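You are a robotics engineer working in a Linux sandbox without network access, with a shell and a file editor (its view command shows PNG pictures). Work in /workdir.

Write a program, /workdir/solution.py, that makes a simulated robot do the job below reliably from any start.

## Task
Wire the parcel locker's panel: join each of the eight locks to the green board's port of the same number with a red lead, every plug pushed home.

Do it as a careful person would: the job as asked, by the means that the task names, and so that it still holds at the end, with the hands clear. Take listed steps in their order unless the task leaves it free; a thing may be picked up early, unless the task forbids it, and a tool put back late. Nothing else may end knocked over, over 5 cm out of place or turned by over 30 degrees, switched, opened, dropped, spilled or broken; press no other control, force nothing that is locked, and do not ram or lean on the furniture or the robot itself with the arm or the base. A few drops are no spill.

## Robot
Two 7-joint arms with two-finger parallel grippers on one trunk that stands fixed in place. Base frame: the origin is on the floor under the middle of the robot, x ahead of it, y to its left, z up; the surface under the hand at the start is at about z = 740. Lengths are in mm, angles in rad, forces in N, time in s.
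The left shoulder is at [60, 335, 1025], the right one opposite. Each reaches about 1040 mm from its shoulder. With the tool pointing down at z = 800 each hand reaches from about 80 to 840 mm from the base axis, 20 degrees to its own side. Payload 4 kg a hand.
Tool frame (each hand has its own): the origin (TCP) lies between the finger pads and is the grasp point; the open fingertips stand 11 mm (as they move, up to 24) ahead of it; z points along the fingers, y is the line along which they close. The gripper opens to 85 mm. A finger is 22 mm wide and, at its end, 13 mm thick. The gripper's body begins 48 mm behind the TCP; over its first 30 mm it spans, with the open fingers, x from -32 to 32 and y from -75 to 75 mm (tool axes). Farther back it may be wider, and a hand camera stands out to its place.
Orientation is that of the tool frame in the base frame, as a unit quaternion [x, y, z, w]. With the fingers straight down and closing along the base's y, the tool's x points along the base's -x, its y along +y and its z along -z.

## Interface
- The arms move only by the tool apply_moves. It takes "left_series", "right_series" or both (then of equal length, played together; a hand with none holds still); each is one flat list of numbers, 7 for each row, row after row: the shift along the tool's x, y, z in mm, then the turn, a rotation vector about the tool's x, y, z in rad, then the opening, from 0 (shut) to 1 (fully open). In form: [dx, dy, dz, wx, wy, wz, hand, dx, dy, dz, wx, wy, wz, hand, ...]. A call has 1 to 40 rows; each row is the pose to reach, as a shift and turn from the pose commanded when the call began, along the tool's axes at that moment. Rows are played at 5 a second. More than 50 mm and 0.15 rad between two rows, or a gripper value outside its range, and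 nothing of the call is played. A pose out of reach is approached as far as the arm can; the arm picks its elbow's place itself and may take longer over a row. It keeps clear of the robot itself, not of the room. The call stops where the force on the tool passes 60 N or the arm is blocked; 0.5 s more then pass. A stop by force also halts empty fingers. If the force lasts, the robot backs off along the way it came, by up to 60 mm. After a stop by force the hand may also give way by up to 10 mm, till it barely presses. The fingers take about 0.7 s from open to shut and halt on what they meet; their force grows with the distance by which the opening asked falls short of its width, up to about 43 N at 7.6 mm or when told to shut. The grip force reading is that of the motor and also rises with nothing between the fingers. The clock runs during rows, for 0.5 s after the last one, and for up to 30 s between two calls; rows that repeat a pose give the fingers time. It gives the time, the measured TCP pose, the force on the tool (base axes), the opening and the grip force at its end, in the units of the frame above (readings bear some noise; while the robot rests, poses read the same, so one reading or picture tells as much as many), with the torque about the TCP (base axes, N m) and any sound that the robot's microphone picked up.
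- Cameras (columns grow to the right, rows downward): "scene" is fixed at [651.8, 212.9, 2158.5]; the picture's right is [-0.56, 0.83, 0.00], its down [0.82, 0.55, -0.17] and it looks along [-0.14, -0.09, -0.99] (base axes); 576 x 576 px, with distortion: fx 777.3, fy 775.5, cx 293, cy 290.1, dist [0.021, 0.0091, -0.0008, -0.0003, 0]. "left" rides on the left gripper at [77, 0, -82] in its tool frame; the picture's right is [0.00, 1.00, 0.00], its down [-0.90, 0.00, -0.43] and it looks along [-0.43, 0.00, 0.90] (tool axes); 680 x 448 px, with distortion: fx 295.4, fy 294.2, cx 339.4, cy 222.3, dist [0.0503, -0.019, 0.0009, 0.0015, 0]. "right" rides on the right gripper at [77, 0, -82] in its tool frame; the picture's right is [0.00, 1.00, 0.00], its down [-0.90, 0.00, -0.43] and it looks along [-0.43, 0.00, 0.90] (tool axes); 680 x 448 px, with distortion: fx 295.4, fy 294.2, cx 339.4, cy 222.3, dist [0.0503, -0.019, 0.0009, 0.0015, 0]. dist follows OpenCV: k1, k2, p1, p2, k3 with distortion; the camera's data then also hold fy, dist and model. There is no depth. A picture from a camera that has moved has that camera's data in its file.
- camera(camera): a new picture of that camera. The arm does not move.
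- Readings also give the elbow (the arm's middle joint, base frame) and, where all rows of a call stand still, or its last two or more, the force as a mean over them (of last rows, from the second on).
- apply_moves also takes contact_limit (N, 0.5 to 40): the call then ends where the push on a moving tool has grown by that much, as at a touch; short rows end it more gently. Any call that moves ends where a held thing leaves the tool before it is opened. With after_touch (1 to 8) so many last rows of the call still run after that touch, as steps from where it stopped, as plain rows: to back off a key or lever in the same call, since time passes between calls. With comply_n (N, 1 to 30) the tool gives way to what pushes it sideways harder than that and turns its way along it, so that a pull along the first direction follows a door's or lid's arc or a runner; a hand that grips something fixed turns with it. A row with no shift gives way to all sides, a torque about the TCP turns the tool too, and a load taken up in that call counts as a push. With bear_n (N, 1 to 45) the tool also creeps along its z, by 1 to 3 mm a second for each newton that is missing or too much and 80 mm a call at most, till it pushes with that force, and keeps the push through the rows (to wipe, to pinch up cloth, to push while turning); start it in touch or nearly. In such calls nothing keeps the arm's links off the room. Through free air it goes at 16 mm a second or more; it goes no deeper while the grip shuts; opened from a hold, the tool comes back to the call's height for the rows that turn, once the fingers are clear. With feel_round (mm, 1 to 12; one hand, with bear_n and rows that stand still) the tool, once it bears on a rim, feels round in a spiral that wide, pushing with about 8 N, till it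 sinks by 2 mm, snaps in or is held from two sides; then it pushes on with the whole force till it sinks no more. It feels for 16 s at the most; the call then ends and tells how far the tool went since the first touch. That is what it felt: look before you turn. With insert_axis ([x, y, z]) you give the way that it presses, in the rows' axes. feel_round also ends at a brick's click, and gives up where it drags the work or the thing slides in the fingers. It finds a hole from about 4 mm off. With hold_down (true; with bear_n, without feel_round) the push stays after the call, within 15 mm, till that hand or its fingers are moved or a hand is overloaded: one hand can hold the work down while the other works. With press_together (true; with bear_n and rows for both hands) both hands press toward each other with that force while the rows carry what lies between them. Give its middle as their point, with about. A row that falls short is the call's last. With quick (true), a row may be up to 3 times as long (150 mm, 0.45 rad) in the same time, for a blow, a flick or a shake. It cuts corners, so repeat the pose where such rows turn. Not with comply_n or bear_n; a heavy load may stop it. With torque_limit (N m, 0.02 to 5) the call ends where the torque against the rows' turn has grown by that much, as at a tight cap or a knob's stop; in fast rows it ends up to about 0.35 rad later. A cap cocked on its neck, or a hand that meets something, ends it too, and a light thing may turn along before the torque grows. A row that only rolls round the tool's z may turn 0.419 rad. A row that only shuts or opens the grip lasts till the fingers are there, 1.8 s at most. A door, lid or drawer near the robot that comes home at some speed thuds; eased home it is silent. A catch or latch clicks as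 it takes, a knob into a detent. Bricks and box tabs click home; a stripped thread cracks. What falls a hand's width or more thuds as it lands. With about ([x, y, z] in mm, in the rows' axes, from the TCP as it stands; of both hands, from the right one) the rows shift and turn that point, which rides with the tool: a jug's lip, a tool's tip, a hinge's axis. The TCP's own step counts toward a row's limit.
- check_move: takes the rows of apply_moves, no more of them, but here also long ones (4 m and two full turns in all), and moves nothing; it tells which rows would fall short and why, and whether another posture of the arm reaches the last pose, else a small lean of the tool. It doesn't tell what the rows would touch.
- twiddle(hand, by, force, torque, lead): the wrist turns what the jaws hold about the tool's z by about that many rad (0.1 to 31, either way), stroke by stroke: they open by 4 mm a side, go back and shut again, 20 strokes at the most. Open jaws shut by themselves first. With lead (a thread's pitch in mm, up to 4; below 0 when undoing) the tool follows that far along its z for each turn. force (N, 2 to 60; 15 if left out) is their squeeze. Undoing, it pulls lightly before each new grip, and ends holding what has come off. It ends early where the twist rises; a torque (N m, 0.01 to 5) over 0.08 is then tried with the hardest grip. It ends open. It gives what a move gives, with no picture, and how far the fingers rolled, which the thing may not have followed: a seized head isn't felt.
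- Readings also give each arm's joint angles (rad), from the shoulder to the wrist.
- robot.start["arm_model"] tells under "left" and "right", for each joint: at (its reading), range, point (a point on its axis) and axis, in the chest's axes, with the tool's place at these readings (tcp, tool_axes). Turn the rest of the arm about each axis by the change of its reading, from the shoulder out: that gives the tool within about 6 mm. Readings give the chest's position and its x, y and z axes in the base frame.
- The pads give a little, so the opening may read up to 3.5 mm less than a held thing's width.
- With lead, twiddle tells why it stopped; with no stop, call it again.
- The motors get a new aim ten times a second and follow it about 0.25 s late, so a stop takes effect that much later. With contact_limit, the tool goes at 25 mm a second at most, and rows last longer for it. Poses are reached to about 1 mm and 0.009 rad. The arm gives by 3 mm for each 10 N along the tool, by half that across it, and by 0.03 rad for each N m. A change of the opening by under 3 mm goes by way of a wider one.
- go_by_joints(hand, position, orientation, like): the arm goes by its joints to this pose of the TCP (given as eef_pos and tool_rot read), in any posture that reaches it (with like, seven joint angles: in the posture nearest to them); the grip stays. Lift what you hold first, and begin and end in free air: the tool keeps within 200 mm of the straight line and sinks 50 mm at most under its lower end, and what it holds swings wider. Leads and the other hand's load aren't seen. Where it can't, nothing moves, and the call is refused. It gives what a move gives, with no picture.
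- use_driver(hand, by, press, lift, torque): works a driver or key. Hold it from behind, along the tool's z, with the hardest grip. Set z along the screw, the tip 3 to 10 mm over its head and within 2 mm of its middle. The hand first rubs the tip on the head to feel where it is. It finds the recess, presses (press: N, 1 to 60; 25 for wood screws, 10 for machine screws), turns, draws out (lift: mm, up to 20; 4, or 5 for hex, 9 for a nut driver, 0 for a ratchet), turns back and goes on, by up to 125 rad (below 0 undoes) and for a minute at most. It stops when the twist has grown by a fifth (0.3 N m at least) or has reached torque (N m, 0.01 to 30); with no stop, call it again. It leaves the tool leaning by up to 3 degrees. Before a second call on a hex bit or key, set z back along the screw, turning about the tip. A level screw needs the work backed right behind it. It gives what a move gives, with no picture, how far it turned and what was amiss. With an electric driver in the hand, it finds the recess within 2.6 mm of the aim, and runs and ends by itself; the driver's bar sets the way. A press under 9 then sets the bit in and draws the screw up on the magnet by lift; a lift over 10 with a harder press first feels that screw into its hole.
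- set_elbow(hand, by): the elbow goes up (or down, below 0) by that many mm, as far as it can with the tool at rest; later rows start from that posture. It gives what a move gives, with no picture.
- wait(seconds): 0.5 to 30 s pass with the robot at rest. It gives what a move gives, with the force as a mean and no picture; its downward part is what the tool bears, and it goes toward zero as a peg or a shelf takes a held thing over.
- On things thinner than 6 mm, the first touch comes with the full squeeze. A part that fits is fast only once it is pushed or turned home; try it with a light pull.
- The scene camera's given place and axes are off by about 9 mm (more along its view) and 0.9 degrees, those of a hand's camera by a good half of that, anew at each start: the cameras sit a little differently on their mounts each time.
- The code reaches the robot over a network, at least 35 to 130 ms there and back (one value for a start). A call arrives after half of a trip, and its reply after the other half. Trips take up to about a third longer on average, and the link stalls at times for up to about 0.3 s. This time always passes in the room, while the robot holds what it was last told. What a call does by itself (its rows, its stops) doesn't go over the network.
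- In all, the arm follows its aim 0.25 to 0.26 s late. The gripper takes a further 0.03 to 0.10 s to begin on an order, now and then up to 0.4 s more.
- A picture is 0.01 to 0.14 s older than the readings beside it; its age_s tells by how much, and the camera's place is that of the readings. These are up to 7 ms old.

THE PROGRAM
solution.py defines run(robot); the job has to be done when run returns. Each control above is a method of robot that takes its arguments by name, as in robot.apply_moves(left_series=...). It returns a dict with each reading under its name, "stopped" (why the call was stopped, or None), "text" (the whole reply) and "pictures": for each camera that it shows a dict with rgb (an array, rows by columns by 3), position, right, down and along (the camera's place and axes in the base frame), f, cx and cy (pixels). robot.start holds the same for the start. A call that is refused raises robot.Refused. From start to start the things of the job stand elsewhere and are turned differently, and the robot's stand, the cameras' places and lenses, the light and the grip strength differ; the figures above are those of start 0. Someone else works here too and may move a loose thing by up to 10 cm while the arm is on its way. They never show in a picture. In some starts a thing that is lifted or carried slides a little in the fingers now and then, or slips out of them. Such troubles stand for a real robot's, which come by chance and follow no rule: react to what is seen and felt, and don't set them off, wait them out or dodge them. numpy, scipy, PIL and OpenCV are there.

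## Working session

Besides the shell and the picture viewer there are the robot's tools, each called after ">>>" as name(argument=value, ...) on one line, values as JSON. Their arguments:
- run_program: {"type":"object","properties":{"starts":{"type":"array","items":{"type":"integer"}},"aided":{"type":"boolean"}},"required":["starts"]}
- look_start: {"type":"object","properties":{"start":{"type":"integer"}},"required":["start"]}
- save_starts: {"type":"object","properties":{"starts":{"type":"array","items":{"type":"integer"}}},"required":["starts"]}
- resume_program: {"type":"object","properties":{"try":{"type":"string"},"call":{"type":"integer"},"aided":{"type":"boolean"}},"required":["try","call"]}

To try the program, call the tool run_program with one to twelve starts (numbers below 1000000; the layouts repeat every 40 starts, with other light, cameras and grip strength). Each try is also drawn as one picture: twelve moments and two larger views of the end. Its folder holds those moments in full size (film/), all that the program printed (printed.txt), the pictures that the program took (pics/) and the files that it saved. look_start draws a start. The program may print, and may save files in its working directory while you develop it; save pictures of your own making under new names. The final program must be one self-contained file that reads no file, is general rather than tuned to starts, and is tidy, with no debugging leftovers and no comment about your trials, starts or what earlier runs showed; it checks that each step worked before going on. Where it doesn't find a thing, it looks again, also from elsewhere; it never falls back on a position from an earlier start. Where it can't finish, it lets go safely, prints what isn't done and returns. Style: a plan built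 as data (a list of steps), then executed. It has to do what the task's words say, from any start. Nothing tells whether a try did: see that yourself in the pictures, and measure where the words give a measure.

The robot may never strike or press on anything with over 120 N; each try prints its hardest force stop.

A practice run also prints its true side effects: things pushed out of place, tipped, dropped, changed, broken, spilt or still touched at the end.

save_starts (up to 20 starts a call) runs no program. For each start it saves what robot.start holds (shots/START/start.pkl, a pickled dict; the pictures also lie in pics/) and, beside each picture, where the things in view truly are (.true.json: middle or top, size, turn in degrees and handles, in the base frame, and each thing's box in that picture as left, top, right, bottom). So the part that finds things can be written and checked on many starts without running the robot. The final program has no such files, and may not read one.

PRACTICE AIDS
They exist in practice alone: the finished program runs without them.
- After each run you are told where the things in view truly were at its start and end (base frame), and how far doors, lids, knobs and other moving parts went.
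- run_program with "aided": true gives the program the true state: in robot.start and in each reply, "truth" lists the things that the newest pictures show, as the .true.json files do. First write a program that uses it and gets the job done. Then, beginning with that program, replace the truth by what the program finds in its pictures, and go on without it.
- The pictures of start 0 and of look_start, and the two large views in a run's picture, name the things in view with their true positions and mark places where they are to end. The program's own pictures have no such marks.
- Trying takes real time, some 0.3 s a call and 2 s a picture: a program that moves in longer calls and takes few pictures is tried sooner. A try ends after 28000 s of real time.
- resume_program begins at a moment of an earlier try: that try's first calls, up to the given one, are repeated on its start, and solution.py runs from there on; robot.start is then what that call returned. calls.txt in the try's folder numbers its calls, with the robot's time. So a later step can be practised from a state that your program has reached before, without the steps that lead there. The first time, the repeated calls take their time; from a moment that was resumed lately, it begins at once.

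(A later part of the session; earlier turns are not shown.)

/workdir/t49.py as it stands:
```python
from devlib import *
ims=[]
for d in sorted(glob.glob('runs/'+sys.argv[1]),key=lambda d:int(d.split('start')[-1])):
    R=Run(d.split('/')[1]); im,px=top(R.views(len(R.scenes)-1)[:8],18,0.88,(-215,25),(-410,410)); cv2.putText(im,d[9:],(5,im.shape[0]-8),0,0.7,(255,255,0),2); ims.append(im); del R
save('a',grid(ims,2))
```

>>> run_program(starts=[240,246,247,254,256,258,259,260,261,262,264,269])

```text
start 240: the program ran to its end; ended at 836 s after 582 calls; force stops 0; side effects: none; picture: runs/025_start240/film.png
truly, at the start (base frame, mm): lock lead middle [304.0, 359.0, 743.0]; barrel plug middle [418.0, 386.0, 746.0], turned -88.0 degrees; barrel plug middle [420.0, 339.0, 746.0], turned -88.0 degrees; lock lead middle [416.0, 275.0, 743.0]; barrel plug middle [518.0, 335.0, 746.0], turned -71.0 degrees; barrel plug middle [533.0, 290.0, 746.0], turned -71.0 degrees; lock lead middle [329.0, 166.0, 744.0]; barrel plug middle [441.0, 204.0, 746.0], turned -82.0 degrees; barrel plug middle [445.0, 156.0, 747.0], turned -85.0 degrees; lock lead middle [386.0, 121.0, 743.0]; barrel plug middle [502.0, 105.0, 746.0], turned -109.0 degrees; barrel plug middle [487.0, 61.0, 746.0], turned -109.0 degrees; lock lead middle [390.0, 31.0, 743.0]; barrel plug middle [501.0, -6.0, 746.0], turned -120.0 degrees; barrel plug middle [478.0, -46.0, 746.0], turned -120.0 degrees; lock lead middle [343.0, -133.0, 744.0]
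truly, at the end (base frame, mm): lock lead middle [470.0, 269.0, 760.0]; barrel plug middle [567.0, 391.0, 776.0], turned -90.0 degrees; barrel plug middle [567.0, 149.0, 776.0], turned -90.0 degrees; lock lead middle [465.0, 221.0, 760.0]; barrel plug middle [567.0, 329.0, 776.0], turned -90.0 degrees; barrel plug middle [567.0, 115.0, 776.0], turned -90.0 degrees; lock lead middle [461.0, 173.0, 757.0]; barrel plug middle [567.0, 267.0, 776.0], turned -90.0 degrees; barrel plug middle [567.0, 81.0, 775.0], turned -90.0 degrees; lock lead middle [458.0, 127.0, 760.0]; barrel plug middle [567.0, 205.0, 776.0], turned -90.0 degrees; barrel plug middle [566.0, 47.0, 777.0], turned -90.0 degrees; lock lead middle [458.0, -67.0, 759.0]; barrel plug middle [567.0, 13.0, 776.0], turned -90.0 degrees; barrel plug middle [567.0, -145.0, 776.0], turned -90.0 degrees; lock lead middle [469.0, -130.0, 757.0]
All eight locks are wired.

start 246: the program ran to its end; ended at 1185 s after 815 calls; force stops 0; side effects: none; picture: runs/025_start246/film.png
truly, at the start (base frame, mm): lock lead middle [456.0, 306.0, 743.0]; barrel plug middle [553.0, 373.0, 746.0], turned -67.0 degrees; barrel plug middle [571.0, 330.0, 746.0], turned -67.0 degrees; lock lead middle [556.0, 286.0, 744.0]; barrel plug middle [674.0, 290.0, 746.0], turned -99.0 degrees; barrel plug middle [666.0, 244.0, 746.0], turned -100.0 degrees; lock lead middle [453.0, 137.0, 743.0]; barrel plug middle [562.0, 182.0, 746.0], turned -79.0 degrees; barrel plug middle [571.0, 136.0, 746.0], turned -79.0 degrees; lock lead middle [574.0, 81.0, 743.0]; barrel plug middle [685.0, 119.0, 746.0], turned -83.0 degrees; barrel plug middle [691.0, 73.0, 746.0], turned -83.0 degrees; lock lead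 middle [512.0, -82.0, 744.0]; barrel plug middle [606.0, -12.0, 746.0], turned -65.0 degrees; barrel plug middle [626.0, -54.0, 746.0], turned -64.0 degrees; lock lead middle [473.0, -118.0, 744.0]
truly, at the end (base frame, mm): lock lead middle [619.0, 270.0, 762.0]; barrel plug middle [716.0, 391.0, 775.0], turned -90.0 degrees; barrel plug middle [717.0, 149.0, 776.0], turned -90.0 degrees; lock lead middle [618.0, 215.0, 760.0]; barrel plug middle [717.0, 329.0, 776.0], turned -90.0 degrees; barrel plug middle [717.0, 115.0, 776.0], turned -90.0 degrees; lock lead middle [613.0, 189.0, 760.0]; barrel plug middle [716.0, 267.0, 775.0], turned -90.0 degrees; barrel plug middle [716.0, 82.0, 775.0], turned -91.0 degrees; lock lead middle [608.0, 125.0, 756.0]; barrel plug middle [717.0, 205.0, 776.0], turned -90.0 degrees; barrel plug middle [717.0, 47.0, 776.0], turned -90.0 degrees; lock lead middle [609.0, -77.0, 760.0]; barrel plug middle [717.0, 13.0, 776.0], turned -91.0 degrees; barrel plug middle [717.0, -145.0, 776.0], turned -91.0 degrees; lock lead middle [624.0, -130.0, 760.0]
Letting go to look again: another cable lies over the plug.
Letting go to look again: another cable lies over the plug.
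Letting go to look again: a finger landed on something.
Letting go to look again: the fingers did not get just what they went for.
All eight locks are wired.

start 247: the program ran to its end; ended at 982 s after 684 calls; force stops 0; side effects: none; picture: runs/025_start247/film.png
truly, at the start (base frame, mm): lock lead middle [473.0, 315.0, 743.0]; barrel plug middle [587.0, 343.0, 746.0], turned -88.0 degrees; barrel plug middle [589.0, 296.0, 746.0], turned -88.0 degrees; lock lead middle [467.0, 214.0, 743.0]; barrel plug middle [578.0, 253.0, 746.0], turned -82.0 degrees; barrel plug middle [584.0, 207.0, 746.0], turned -82.0 degrees; lock lead middle [462.0, 112.0, 744.0]; barrel plug middle [572.0, 161.0, 746.0], turned -72.0 degrees; barrel plug middle [576.0, 114.0, 746.0], turned -86.0 degrees; lock lead middle [477.0, 84.0, 747.0]; barrel plug middle [590.0, 50.0, 746.0], turned 76.0 degrees; barrel plug middle [552.0, 7.0, 747.0], turned 37.0 degrees; lock lead middle [388.0, -60.0, 743.0]; barrel plug middle [502.0, -30.0, 746.0], turned -87.0 degrees; barrel plug middle [505.0, -76.0, 746.0], turned -87.0 degrees; lock lead middle [461.0, -166.0, 743.0]
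truly, at the end (base frame, mm): lock lead middle [520.0, 220.0, 762.0]; barrel plug middle [617.0, 341.0, 776.0], turned -89.0 degrees; barrel plug middle [617.0, 99.0, 776.0], turned -90.0 degrees; lock lead middle [519.0, 179.0, 762.0]; barrel plug middle [617.0, 279.0, 776.0], turned -89.0 degrees; barrel plug middle [616.0, 65.0, 775.0], turned -90.0 degrees; lock lead middle [523.0, 146.0, 761.0]; barrel plug middle [617.0, 217.0, 776.0], turned -89.0 degrees; barrel plug middle [617.0, 31.0, 776.0], turned -91.0 degrees; lock lead middle [538.0, 106.0, 769.0]; barrel plug middle [617.0, -2.0, 776.0], turned 88.0 degrees; barrel plug middle [617.0, 154.0, 776.0], turned 92.0 degrees; lock lead middle [508.0, -116.0, 761.0]; barrel plug middle [617.0, -37.0, 776.0], turned -90.0 degrees; barrel plug middle [617.0, -195.0, 776.0], turned -90.0 degrees; lock lead middle [511.0, -163.0, 758.0]
Letting go to look again: the fingers did not get just what they went for.
Letting go to look again: another cable lies over the plug.
All eight locks are wired.

start 254: the program ran to its end; ended at 895 s after 606 calls; force stops 0; side effects: none; picture: runs/025_start254/film.png
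truly, at the start (base frame, mm): lock lead middle [341.0, 384.0, 743.0]; barrel plug middle [458.0, 381.0, 746.0], turned -103.0 degrees; barrel plug middle [448.0, 335.0, 746.0], turned -103.0 degrees; lock lead middle [469.0, 297.0, 743.0]; barrel plug middle [574.0, 353.0, 746.0], turned -79.0 degrees; barrel plug middle [584.0, 306.0, 746.0], turned -78.0 degrees; lock lead middle [461.0, 156.0, 743.0]; barrel plug middle [575.0, 187.0, 746.0], turned -86.0 degrees; barrel plug middle [578.0, 141.0, 746.0], turned -86.0 degrees; lock lead middle [468.0, 73.0, 745.0]; barrel plug middle [584.0, 82.0, 746.0], turned -87.0 degrees; barrel plug middle [578.0, 39.0, 746.0], turned -107.0 degrees; lock lead middle [400.0, 98.0, 745.0]; barrel plug middle [506.0, 72.0, 749.0], turned -120.0 degrees; barrel plug middle [509.0, 48.0, 747.0], turned -100.0 degrees; lock lead middle [460.0, 35.0, 745.0]
truly, at the end (base frame, mm): lock lead middle [520.0, 270.0, 759.0]; barrel plug middle [617.0, 391.0, 775.0], turned -90.0 degrees; barrel plug middle [617.0, 149.0, 776.0], turned -90.0 degrees; lock lead middle [515.0, 219.0, 759.0]; barrel plug middle [617.0, 329.0, 776.0], turned -90.0 degrees; barrel plug middle [617.0, 115.0, 776.0], turned -90.0 degrees; lock lead middle [511.0, 176.0, 756.0]; barrel plug middle [616.0, 267.0, 775.0], turned -91.0 degrees; barrel plug middle [617.0, 81.0, 776.0], turned -90.0 degrees; lock lead middle [510.0, 109.0, 758.0]; barrel plug middle [617.0, 205.0, 776.0], turned -89.0 degrees; barrel plug middle [617.0, 47.0, 776.0], turned -90.0 degrees; lock lead middle [516.0, -39.0, 760.0]; barrel plug middle [617.0, 13.0, 775.0], turned -91.0 degrees; barrel plug middle [617.0, -145.0, 776.0], turned -90.0 degrees; lock lead middle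 [511.0, -109.0, 758.0]
All eight locks are wired.

start 256: the program ran to its end; ended at 919 s after 629 calls; force stops 0; side effects: none; picture: runs/025_start256/film.png
truly, at the start (base frame, mm): lock lead middle [473.0, 371.0, 743.0]; barrel plug middle [583.0, 425.0, 746.0], turned -71.0 degrees; barrel plug middle [586.0, 374.0, 746.0], turned -76.0 degrees; lock lead middle [455.0, 289.0, 743.0]; barrel plug middle [560.0, 340.0, 746.0], turned -75.0 degrees; barrel plug middle [573.0, 296.0, 746.0], turned -80.0 degrees; lock lead middle [558.0, 178.0, 745.0]; barrel plug middle [656.0, 240.0, 746.0], turned -73.0 degrees; barrel plug middle [677.0, 197.0, 746.0], turned -67.0 degrees; lock lead middle [520.0, 153.0, 743.0]; barrel plug middle [634.0, 158.0, 746.0], turned -97.0 degrees; barrel plug middle [632.0, 110.0, 746.0], turned -97.0 degrees; lock lead middle [539.0, -15.0, 745.0]; barrel plug middle [628.0, 64.0, 747.0], turned -60.0 degrees; barrel plug middle [650.0, 21.0, 747.0], turned -64.0 degrees; lock lead middle [551.0, -15.0, 744.0]
truly, at the end (base frame, mm): lock lead middle [620.0, 321.0, 760.0]; barrel plug middle [717.0, 441.0, 776.0], turned -90.0 degrees; barrel plug middle [717.0, 199.0, 776.0], turned -90.0 degrees; lock lead middle [615.0, 273.0, 758.0]; barrel plug middle [717.0, 379.0, 776.0], turned -90.0 degrees; barrel plug middle [717.0, 165.0, 776.0], turned -90.0 degrees; lock lead middle [611.0, 222.0, 757.0]; barrel plug middle [717.0, 317.0, 776.0], turned -90.0 degrees; barrel plug middle [717.0, 131.0, 776.0], turned -90.0 degrees; lock lead middle [608.0, 178.0, 760.0]; barrel plug middle [717.0, 255.0, 776.0], turned -90.0 degrees; barrel plug middle [717.0, 97.0, 776.0], turned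 -90.0 degrees; lock lead middle [608.0, -19.0, 760.0]; barrel plug middle [717.0, -95.0, 776.0], turned 90.0 degrees; barrel plug middle [717.0, 63.0, 776.0], turned 90.0 degrees; lock lead middle [616.0, -101.0, 761.0]
All eight locks are wired.

start 258: the program ran to its end; ended at 867 s after 607 calls; force stops 0; side effects: none; picture: runs/025_start258/film.png
truly, at the start (base frame, mm): lock lead middle [312.0, 381.0, 743.0]; barrel plug middle [427.0, 357.0, 746.0], turned -114.0 degrees; barrel plug middle [408.0, 314.0, 746.0], turned -114.0 degrees; lock lead middle [385.0, 185.0, 743.0]; barrel plug middle [478.0, 258.0, 746.0], turned -66.0 degrees; barrel plug middle [499.0, 215.0, 746.0], turned -63.0 degrees; lock lead middle [362.0, 164.0, 746.0]; barrel plug middle [485.0, 151.0, 747.0], turned -103.0 degrees; barrel plug middle [459.0, 109.0, 746.0], turned -102.0 degrees; lock lead middle [357.0, 0.0, 744.0]; barrel plug middle [462.0, 51.0, 746.0], turned -72.0 degrees; barrel plug middle [466.0, 30.0, 747.0], turned -66.0 degrees; lock lead middle [379.0, -38.0, 744.0]; barrel plug middle [500.0, -50.0, 746.0], turned -103.0 degrees; barrel plug middle [479.0, -87.0, 746.0], turned -103.0 degrees; lock lead middle [424.0, -149.0, 743.0]
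truly, at the end (base frame, mm): lock lead middle [467.0, 158.0, 758.0]; barrel plug middle [567.0, 279.0, 776.0], turned -89.0 degrees; barrel plug middle [567.0, 65.0, 776.0], turned -91.0 degrees; lock lead middle [474.0, 207.0, 758.0]; barrel plug middle [567.0, 341.0, 775.0], turned -90.0 degrees; barrel plug middle [567.0, 99.0, 776.0], turned -91.0 degrees; lock lead middle [475.0, 132.0, 764.0]; barrel plug middle [567.0, 31.0, 776.0], turned -92.0 degrees; barrel plug middle [567.0, 217.0, 776.0], turned 91.0 degrees; lock lead middle [470.0, 103.0, 757.0]; barrel plug middle [567.0, 156.0, 776.0], turned -92.0 degrees; barrel plug middle [567.0, -3.0, 776.0], turned -90.0 degrees; lock lead middle [460.0, -106.0, 757.0]; barrel plug middle [567.0, -37.0, 776.0], turned -90.0 degrees; barrel plug middle [567.0, -195.0, 775.0], turned -90.0 degrees; lock lead middle [463.0, -174.0, 759.0]
All eight locks are wired.

start 259: the program ran to its end; ended at 984 s after 680 calls; force stops 0; side effects: none; picture: runs/025_start259/film.png
truly, at the start (base frame, mm): lock lead middle [450.0, 283.0, 743.0]; barrel plug middle [563.0, 317.0, 746.0], turned -85.0 degrees; barrel plug middle [567.0, 270.0, 746.0], turned -85.0 degrees; lock lead middle [563.0, 391.0, 743.0]; barrel plug middle [673.0, 350.0, 746.0], turned -122.0 degrees; barrel plug middle [648.0, 310.0, 746.0], turned -122.0 degrees; lock lead middle [499.0, 206.0, 743.0]; barrel plug middle [616.0, 204.0, 746.0], turned -103.0 degrees; barrel plug middle [606.0, 158.0, 746.0], turned -103.0 degrees; lock lead middle [469.0, 68.0, 743.0]; barrel plug middle [582.0, 100.0, 746.0], turned -86.0 degrees; barrel plug middle [585.0, 54.0, 746.0], turned -86.0 degrees; lock lead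 middle [570.0, -80.0, 743.0]; barrel plug middle [662.0, -6.0, 746.0], turned -67.0 degrees; barrel plug middle [683.0, -49.0, 746.0], turned -62.0 degrees; lock lead middle [551.0, -91.0, 745.0]
truly, at the end (base frame, mm): lock lead middle [620.0, 270.0, 759.0]; barrel plug middle [717.0, 391.0, 776.0], turned -90.0 degrees; barrel plug middle [717.0, 149.0, 776.0], turned -90.0 degrees; lock lead middle [614.0, 222.0, 761.0]; barrel plug middle [716.0, 328.0, 776.0], turned -87.0 degrees; barrel plug middle [717.0, 115.0, 776.0], turned -91.0 degrees; lock lead middle [611.0, 173.0, 757.0]; barrel plug middle [717.0, 267.0, 776.0], turned -90.0 degrees; barrel plug middle [717.0, 81.0, 776.0], turned -90.0 degrees; lock lead middle [608.0, 125.0, 758.0]; barrel plug middle [717.0, 205.0, 776.0], turned -90.0 degrees; barrel plug middle [717.0, 47.0, 776.0], turned -90.0 degrees; lock lead middle [608.0, -64.0, 758.0]; barrel plug middle [717.0, 13.0, 776.0], turned -90.0 degrees; barrel plug middle [716.0, -144.0, 776.0], turned -93.0 degrees; lock lead middle [616.0, -171.0, 756.0]
Letting go to look again: the fingers did not get just what they went for.
All eight locks are wired.

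start 260: the program ran to its end; ended at 846 s after 581 calls; force stops 0; side effects: none; picture: runs/025_start260/film.png
truly, at the start (base frame, mm): lock lead middle [477.0, 235.0, 744.0]; barrel plug middle [568.0, 306.0, 746.0], turned -64.0 degrees; barrel plug middle [591.0, 267.0, 746.0], turned -67.0 degrees; lock lead middle [493.0, 200.0, 745.0]; barrel plug middle [609.0, 192.0, 746.0], turned -103.0 degrees; barrel plug middle [601.0, 151.0, 746.0], turned -106.0 degrees; lock lead middle [552.0, 166.0, 743.0]; barrel plug middle [673.0, 149.0, 746.0], turned -109.0 degrees; barrel plug middle [648.0, 108.0, 746.0], turned -105.0 degrees; lock lead middle [535.0, -42.0, 745.0]; barrel plug middle [639.0, 14.0, 746.0], turned -67.0 degrees; barrel plug middle [648.0, -22.0, 746.0], turned -71.0 degrees; lock lead middle [475.0, -108.0, 744.0]; barrel plug middle [586.0, -79.0, 747.0], turned -89.0 degrees; barrel plug middle [593.0, -122.0, 746.0], turned -86.0 degrees; lock lead middle [548.0, -183.0, 743.0]
truly, at the end (base frame, mm): lock lead middle [620.0, 171.0, 758.0]; barrel plug middle [717.0, 291.0, 776.0], turned -90.0 degrees; barrel plug middle [717.0, 49.0, 775.0], turned -91.0 degrees; lock lead middle [614.0, 118.0, 761.0]; barrel plug middle [717.0, 229.0, 776.0], turned -90.0 degrees; barrel plug middle [717.0, 15.0, 776.0], turned -89.0 degrees; lock lead middle [611.0, 78.0, 758.0]; barrel plug middle [717.0, 167.0, 776.0], turned -90.0 degrees; barrel plug middle [717.0, -19.0, 776.0], turned -91.0 degrees; lock lead middle [608.0, 21.0, 758.0]; barrel plug middle [717.0, 105.0, 776.0], turned -90.0 degrees; barrel plug middle [717.0, -53.0, 775.0], turned -90.0 degrees; lock lead middle [608.0, -165.0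, 759.0]; barrel plug middle [717.0, -87.0, 776.0], turned -90.0 degrees; barrel plug middle [717.0, -245.0, 776.0], turned -90.0 degrees; lock lead middle [611.0, -212.0, 757.0]
All eight locks are wired.

start 261: the program ran to its end; ended at 909 s after 633 calls; force stops 0; side effects: none; picture: runs/025_start261/film.png
truly, at the start (base frame, mm): lock lead middle [318.0, 250.0, 743.0]; barrel plug middle [431.0, 277.0, 746.0], turned -87.0 degrees; barrel plug middle [435.0, 230.0, 747.0], turned -88.0 degrees; lock lead middle [400.0, 227.0, 744.0]; barrel plug middle [503.0, 268.0, 746.0], turned -84.0 degrees; barrel plug middle [523.0, 224.0, 746.0], turned -84.0 degrees; lock lead middle [474.0, 200.0, 744.0]; barrel plug middle [589.0, 175.0, 746.0], turned -114.0 degrees; barrel plug middle [570.0, 133.0, 746.0], turned -115.0 degrees; lock lead middle [467.0, 15.0, 743.0]; barrel plug middle [582.0, 42.0, 746.0], turned -88.0 degrees; barrel plug middle [583.0, -5.0, 746.0], turned -88.0 degrees; lock lead middle [389.0, -92.0, 743.0]; barrel plug middle [499.0, -50.0, 746.0], turned -81.0 degrees; barrel plug middle [506.0, -96.0, 746.0], turned -81.0 degrees; lock lead middle [394.0, -190.0, 745.0]
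truly, at the end (base frame, mm): lock lead middle [511.0, 68.0, 760.0]; barrel plug middle [617.0, 155.0, 776.0], turned -90.0 degrees; barrel plug middle [617.0, -3.0, 776.0], turned -90.0 degrees; lock lead middle [519.0, 218.0, 759.0]; barrel plug middle [617.0, 341.0, 776.0], turned -89.0 degrees; barrel plug middle [616.0, 100.0, 776.0], turned -92.0 degrees; lock lead middle [517.0, 172.0, 755.0]; barrel plug middle [616.0, 279.0, 775.0], turned -90.0 degrees; barrel plug middle [617.0, 65.0, 776.0], turned -90.0 degrees; lock lead middle [512.0, 120.0, 757.0]; barrel plug middle [617.0, 217.0, 776.0], turned -90.0 degrees; barrel plug middle [617.0, 31.0, 776.0], turned -90.0 degrees; lock lead middle [508.0, -114.0, 758.0]; barrel plug middle [617.0, -37.0, 776.0], turned -90.0 degrees; barrel plug middle [617.0, -195.0, 775.0], turned -90.0 degrees; lock lead middle [511.0, -161.0, 759.0]
All eight locks are wired.

start 262: the program ran to its end; ended at 764 s after 533 calls; force stops 0; side effects: none; picture: runs/025_start262/film.png
truly, at the start (base frame, mm): lock lead middle [558.0, 229.0, 743.0]; barrel plug middle [664.0, 280.0, 746.0], turned -76.0 degrees; barrel plug middle [676.0, 235.0, 746.0], turned -76.0 degrees; lock lead middle [449.0, 39.0, 743.0]; barrel plug middle [562.0, 69.0, 746.0], turned -87.0 degrees; barrel plug middle [565.0, 22.0, 746.0], turned -87.0 degrees; lock lead middle [564.0, 40.0, 744.0]; barrel plug middle [686.0, 42.0, 746.0], turned -124.0 degrees; barrel plug middle [660.0, 3.0, 746.0], turned -124.0 degrees; lock lead middle [550.0, -90.0, 743.0]; barrel plug middle [660.0, -47.0, 746.0], turned -81.0 degrees; barrel plug middle [668.0, -94.0, 746.0], turned -80.0 degrees; lock lead middle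 [501.0, -210.0, 744.0]; barrel plug middle [601.0, -151.0, 746.0], turned -75.0 degrees; barrel plug middle [621.0, -202.0, 747.0], turned -75.0 degrees; lock lead middle [515.0, -235.0, 744.0]
truly, at the end (base frame, mm): lock lead middle [620.0, 120.0, 761.0]; barrel plug middle [717.0, 241.0, 776.0], turned -90.0 degrees; barrel plug middle [717.0, -1.0, 776.0], turned -90.0 degrees; lock lead middle [615.0, 74.0, 757.0]; barrel plug middle [717.0, 179.0, 776.0], turned -90.0 degrees; barrel plug middle [717.0, -35.0, 776.0], turned -90.0 degrees; lock lead middle [615.0, 6.0, 760.0]; barrel plug middle [717.0, 117.0, 776.0], turned -90.0 degrees; barrel plug middle [717.0, -69.0, 776.0], turned -89.0 degrees; lock lead middle [608.0, -23.0, 760.0]; barrel plug middle [717.0, 55.0, 776.0], turned -90.0 degrees; barrel plug middle [717.0, -103.0, 776.0], turned -90.0 degrees; lock lead middle [608.0, -215.0, 758.0]; barrel plug middle [717.0, -137.0, 776.0], turned -90.0 degrees; barrel plug middle [717.0, -295.0, 776.0], turned -91.0 degrees; lock lead middle [611.0, -262.0, 758.0]
All eight locks are wired.

start 264: the program ran to its end; ended at 947 s after 663 calls; force stops 0; side effects: none; picture: runs/025_start264/film.png
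truly, at the start (base frame, mm): lock lead middle [394.0, 341.0, 743.0]; barrel plug middle [509.0, 316.0, 746.0], turned -114.0 degrees; barrel plug middle [490.0, 273.0, 746.0], turned -114.0 degrees; lock lead middle [523.0, 233.0, 743.0]; barrel plug middle [634.0, 278.0, 746.0], turned -83.0 degrees; barrel plug middle [639.0, 231.0, 746.0], turned -83.0 degrees; lock lead middle [449.0, 66.0, 744.0]; barrel plug middle [541.0, 146.0, 747.0], turned -56.0 degrees; barrel plug middle [554.0, 103.0, 749.0], turned -56.0 degrees; lock lead middle [516.0, 83.0, 744.0]; barrel plug middle [631.0, 54.0, 746.0], turned -117.0 degrees; barrel plug middle [609.0, 13.0, 746.0], turned -115.0 degrees; lock lead middle [446.0, -49.0, 743.0]; barrel plug middle [563.0, -58.0, 746.0], turned -106.0 degrees; barrel plug middle [550.0, -103.0, 746.0], turned -106.0 degrees; lock lead middle [427.0, -207.0, 743.0]
truly, at the end (base frame, mm): lock lead middle [563.0, 171.0, 772.0]; barrel plug middle [667.0, 279.0, 776.0], turned -90.0 degrees; barrel plug middle [667.0, 65.0, 776.0], turned -91.0 degrees; lock lead middle [593.0, 192.0, 772.0]; barrel plug middle [666.0, 341.0, 776.0], turned -88.0 degrees; barrel plug middle [667.0, 100.0, 775.0], turned -91.0 degrees; lock lead middle [573.0, 125.0, 765.0]; barrel plug middle [666.0, 217.0, 775.0], turned -90.0 degrees; barrel plug middle [666.0, 32.0, 776.0], turned -95.0 degrees; lock lead middle [570.0, 82.0, 762.0]; barrel plug middle [666.0, 154.0, 776.0], turned -87.0 degrees; barrel plug middle [667.0, -3.0, 776.0], turned -91.0 degrees; lock lead middle [558.0, -114.0, 757.0]; barrel plug middle [667.0, -37.0, 776.0], turned -90.0 degrees; barrel plug middle [667.0, -194.0, 775.0], turned -91.0 degrees; lock lead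 middle [561.0, -162.0, 759.0]
Letting go to look again: another cable lies over the plug.
All eight locks are wired.

start 269: the program ran to its end; ended at 1099 s after 761 calls; force stops 0; side effects: none; picture: runs/025_start269/film.png
truly, at the start (base frame, mm): lock lead middle [372.0, 439.0, 743.0]; barrel plug middle [489.0, 456.0, 746.0], turned -93.0 degrees; barrel plug middle [486.0, 409.0, 746.0], turned -94.0 degrees; lock lead middle [427.0, 400.0, 744.0]; barrel plug middle [538.0, 360.0, 746.0], turned -121.0 degrees; barrel plug middle [513.0, 320.0, 746.0], turned -121.0 degrees; lock lead middle [379.0, 248.0, 743.0]; barrel plug middle [496.0, 248.0, 746.0], turned -102.0 degrees; barrel plug middle [487.0, 202.0, 746.0], turned -102.0 degrees; lock lead middle [428.0, 124.0, 743.0]; barrel plug middle [544.0, 145.0, 746.0], turned -91.0 degrees; barrel plug middle [542.0, 98.0, 746.0], turned -91.0 degrees; lock lead middle [441.0, -4.0, 743.0]; barrel plug middle [544.0, 52.0, 746.0], turned -75.0 degrees; barrel plug middle [559.0, 7.0, 746.0], turned -72.0 degrees; lock lead middle [363.0, -30.0, 744.0]
truly, at the end (base frame, mm): lock lead middle [520.0, 320.0, 760.0]; barrel plug middle [617.0, 441.0, 776.0], turned -90.0 degrees; barrel plug middle [616.0, 200.0, 777.0], turned -93.0 degrees; lock lead middle [542.0, 254.0, 791.0]; barrel plug middle [617.0, 379.0, 776.0], turned -90.0 degrees; barrel plug middle [617.0, 165.0, 776.0], turned -91.0 degrees; lock lead middle [524.0, 206.0, 761.0]; barrel plug middle [617.0, 317.0, 776.0], turned -89.0 degrees; barrel plug middle [617.0, 131.0, 776.0], turned -90.0 degrees; lock lead middle [510.0, 167.0, 758.0]; barrel plug middle [617.0, 255.0, 776.0], turned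 -89.0 degrees; barrel plug middle [617.0, 97.0, 776.0], turned -90.0 degrees; lock lead middle [508.0, -13.0, 758.0]; barrel plug middle [617.0, 63.0, 776.0], turned -90.0 degrees; barrel plug middle [617.0, -95.0, 776.0], turned -90.0 degrees; lock lead middle [511.0, -64.0, 758.0]
Letting go to look again: another cable lies over the plug.
All eight locks are wired.
```

```bash
cd /workdir; cp -r src src_v8; python3 odd.py '025_start*' | cut -c1-260 | head -90; python3 t49.py '025_start*'
```

```text
== 025_start240 19 scenes  END real 1542 All eight locks are wired.
  S13 cable(-214,-225,2|72) r0.0 r
  S15 (-140,-128,7|58) r12.0 r>P6
  S17 P7-L7:50/50 (-14,51,36|0) r0.0 l PRESSport3
== 025_start246 28 scenes  END real 2198 All eight locks are wired.
  S7 cable(-166,244,10|55) r0.0 l
  S9 cable(-64,210,15|32) r0.7 l
  S10 (-95,190,6|-43) r2.5 l !another cable lies over the plug
  S11 cable(-116,251,5|-54) r0.0 l
  S12 (-130,299,7|85) r0.0 l !another cable lies over the plug
  S13 cable(-146,221,8|74) r0.9 l
  S16 (-146,-178,7|-2) r7.5 r>L6
  S19 cable(-140,-117,8|16) r13.8 r
  S20 cable(-221,-50,6|68) r9.0 r
  S21 (-189,21,6|76) r15.8 r !a finger landed on something
  S22 cable(-206,-56,2|81) r12.4 r !the fingers did not get just what they went 
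  S24 cable(-194,-36,5|95) r0.0 r
== 025_start247 23 scenes  END real 1729 All eight locks are wired.
  S10 cable(-73,57,6|-42) r0.2 l
  S15 cable(-104,79,11|-47) r2.8 l !the fingers did not get just what they went 
  S16 cable(-86,73,8|-54) r2.2 l
  S18 (-87,10,7|-67) r4.5 l !another cable lies over the plug
  S20 P4-L4:50/50 (-14,237,36|0) r0.0 l PRESSlock3
  S21 P4-L4:50/50 (-14,85,36|0) r0.0 l PRESSport2
== 025_start254 20 scenes  END real 1617 All eight locks are wired.
  S14 cable(-96,-78,6|-32) r0.2 r
  S15 (-74,-104,7|-35) r8.6 r>P4
  S16 cable(-93,-24,32|59) r0.4 r
  S18 (-14,237,36|0) r0.0 l PRESSlock3
== 025_start256 21 scenes  END real 1691 All eight locks are wired.
  S11 cable(-210,-216,2|51) r0.0 r
  S15 cable(-208,124,2|-12) r0.0 l
  S16 cable(-223,133,2|-22) r0.0 l
  S17 cable(-259,63,4|4) r0.0 l
== 025_start258 20 scenes  END real 1654 All eight locks are wired.
  S11 cable(-171,-21,2|-47) r0.0 r
  S16 L3-15:46/43 cable(-80,195,9|-22) r4.1 l
  S18 (-14,-175,36|0) r0.0 r PRESSlock5
== 025_start259 23 scenes  END real 1740 All eight locks are wired.
  S15 cable(-158,208,7|55) r12.4 l
  S16 cable(-211,125,3|76) r1.1 l
  S17 cable(-197,133,4|75) r9.0 l !the fingers did not get just what they went 
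  S18 cable(-211,45,3|106) r0.0 l
  S19 cable(-190,36,4|99) r0.0 l
  S21 (-14,-299,36|0) r0.0 r PRESSlock7
== 025_start260 19 scenes  END real 1558 All eight locks are wired.
  S14 cable(-181,-2,2|51) r0.0 r
  S16 cable(-192,260,2|-58) r0.1 l
== 025_start261 21 scenes  END real 1636 All eight locks are wired.
  S12 (-100,303,6|65) r13.3 l>P1
  S14 cable(-200,202,2|-13) r0.0 l
  S16 cable(-89,-174,2|-22) r2.5 r
  S18 (-14,299,36|0) r0.0 l PRESSlock2
  S19 (-14,-175,36|0) r0.0 r PRESSlock5
== 025_start262 17 scenes  END real 1364 All eight locks are wired.
== 025_start264 22 scenes  END real 1819 All eight locks are wired.
  S15 cable(-65,182,4|-16) r5.7 l
  S16 cable(-69,201,6|3) r0.9 l
  S17 cable(-83,219,8|25) r2.8 l
  S18 (-54,222,7|23) r5.0 l !another cable lies over the plug
  S19 (-49,211,6|18) r7.5 l>P3
  S20 P1-L1:50/50 (-14,237,36|0) r0.0 l PRESSlock3
== 025_start269 26 scenes  END real 2018 All eight locks are wired.
  S13 cable(-206,224,2|-47) r0.0 l
  S15 P2-L2:50/50 cable(-144,-233,10|-67) r9.0 r
  S16 P2-L2:50/50 cable(-216,-248,6|-50) r0.0 r
  S18 P2-L2:50/50 (-85,-328,6|-69) r1.3 r !another cable lies over the plug
  S19 P2-L2:50/50 cable(-184,-245,2|33) r0.0 r
  S21 P2-L2:50/50 (-14,299,36|0) r0.0 l PRESSlock2
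  S22 P2-L2:50/50 (-14,-299,36|0) r0.0 r PRESSlock7
  S23 P2-L2:50/50 (-14,-85,36|0) r0.0 r PRESSport7
  S24 P2-L2:50/50 (-14,-119,36|0) r0.0 r PRESSport8
```

View /workdir/v/a.png

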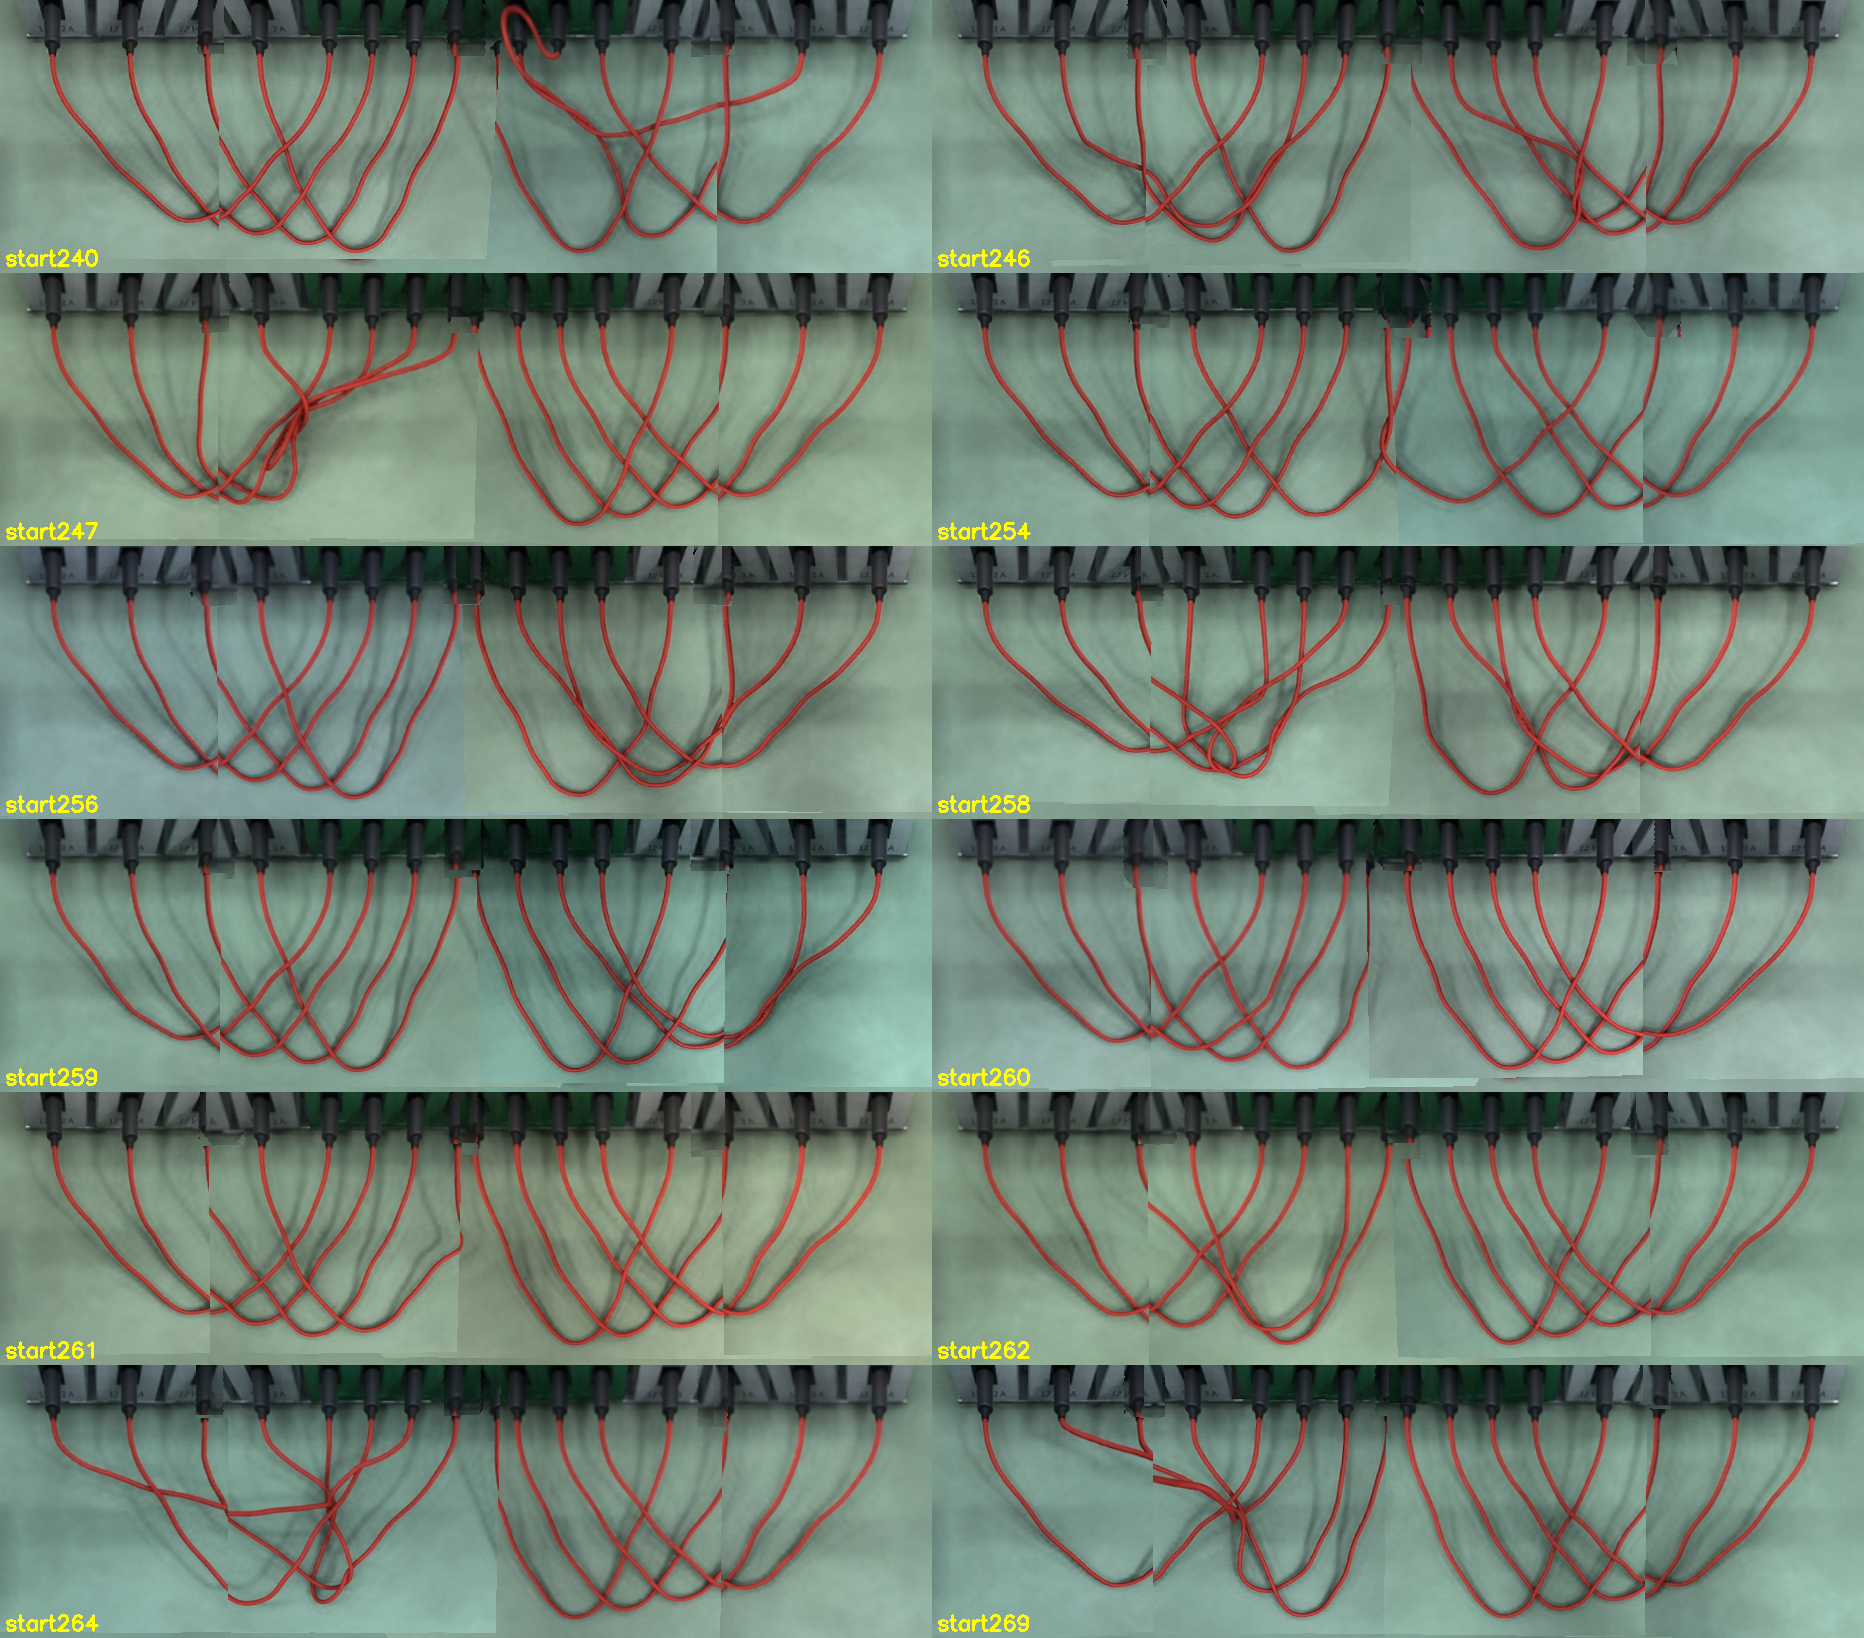

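```bash
cd /workdir; cat src/*.py > solution.py; python3 -m py_compile solution.py && echo ok; wc solution.py; grep -nE "open\(|pickle|truth|import os|dev\.txt|start ?[0-9]|trial|TODO|debug" solution.py; tail -20 solution.py; md5sum solution.py; cp solution.py final_v8.py
```

```text
ok
 1630 10715 84731 solution.py
            elif self.undone() and attempt + 1 < len(SURVEY_SHIFTS):
                attempt += 1
            else:
                return
            self.survey(attempt)

    def park(self):
        self.arms.move({hand: [self.arms.eye(hand, -280, SIDE[hand] * 280, 340)] for hand in HANDS})


PLAN = [("find_bench",), ("survey",), ("wire",), ("park",)]


def run(robot):
    job = Job(robot)
    try:
        job.execute(PLAN)
    except Trouble as trouble:
        print(f"Stopped: {trouble}.")
    print(f"Not done: locks {job.undone()}." if job.undone() else "All eight locks are wired.")
0650b61993b717ee66a975c3ec877f24  solution.py
```

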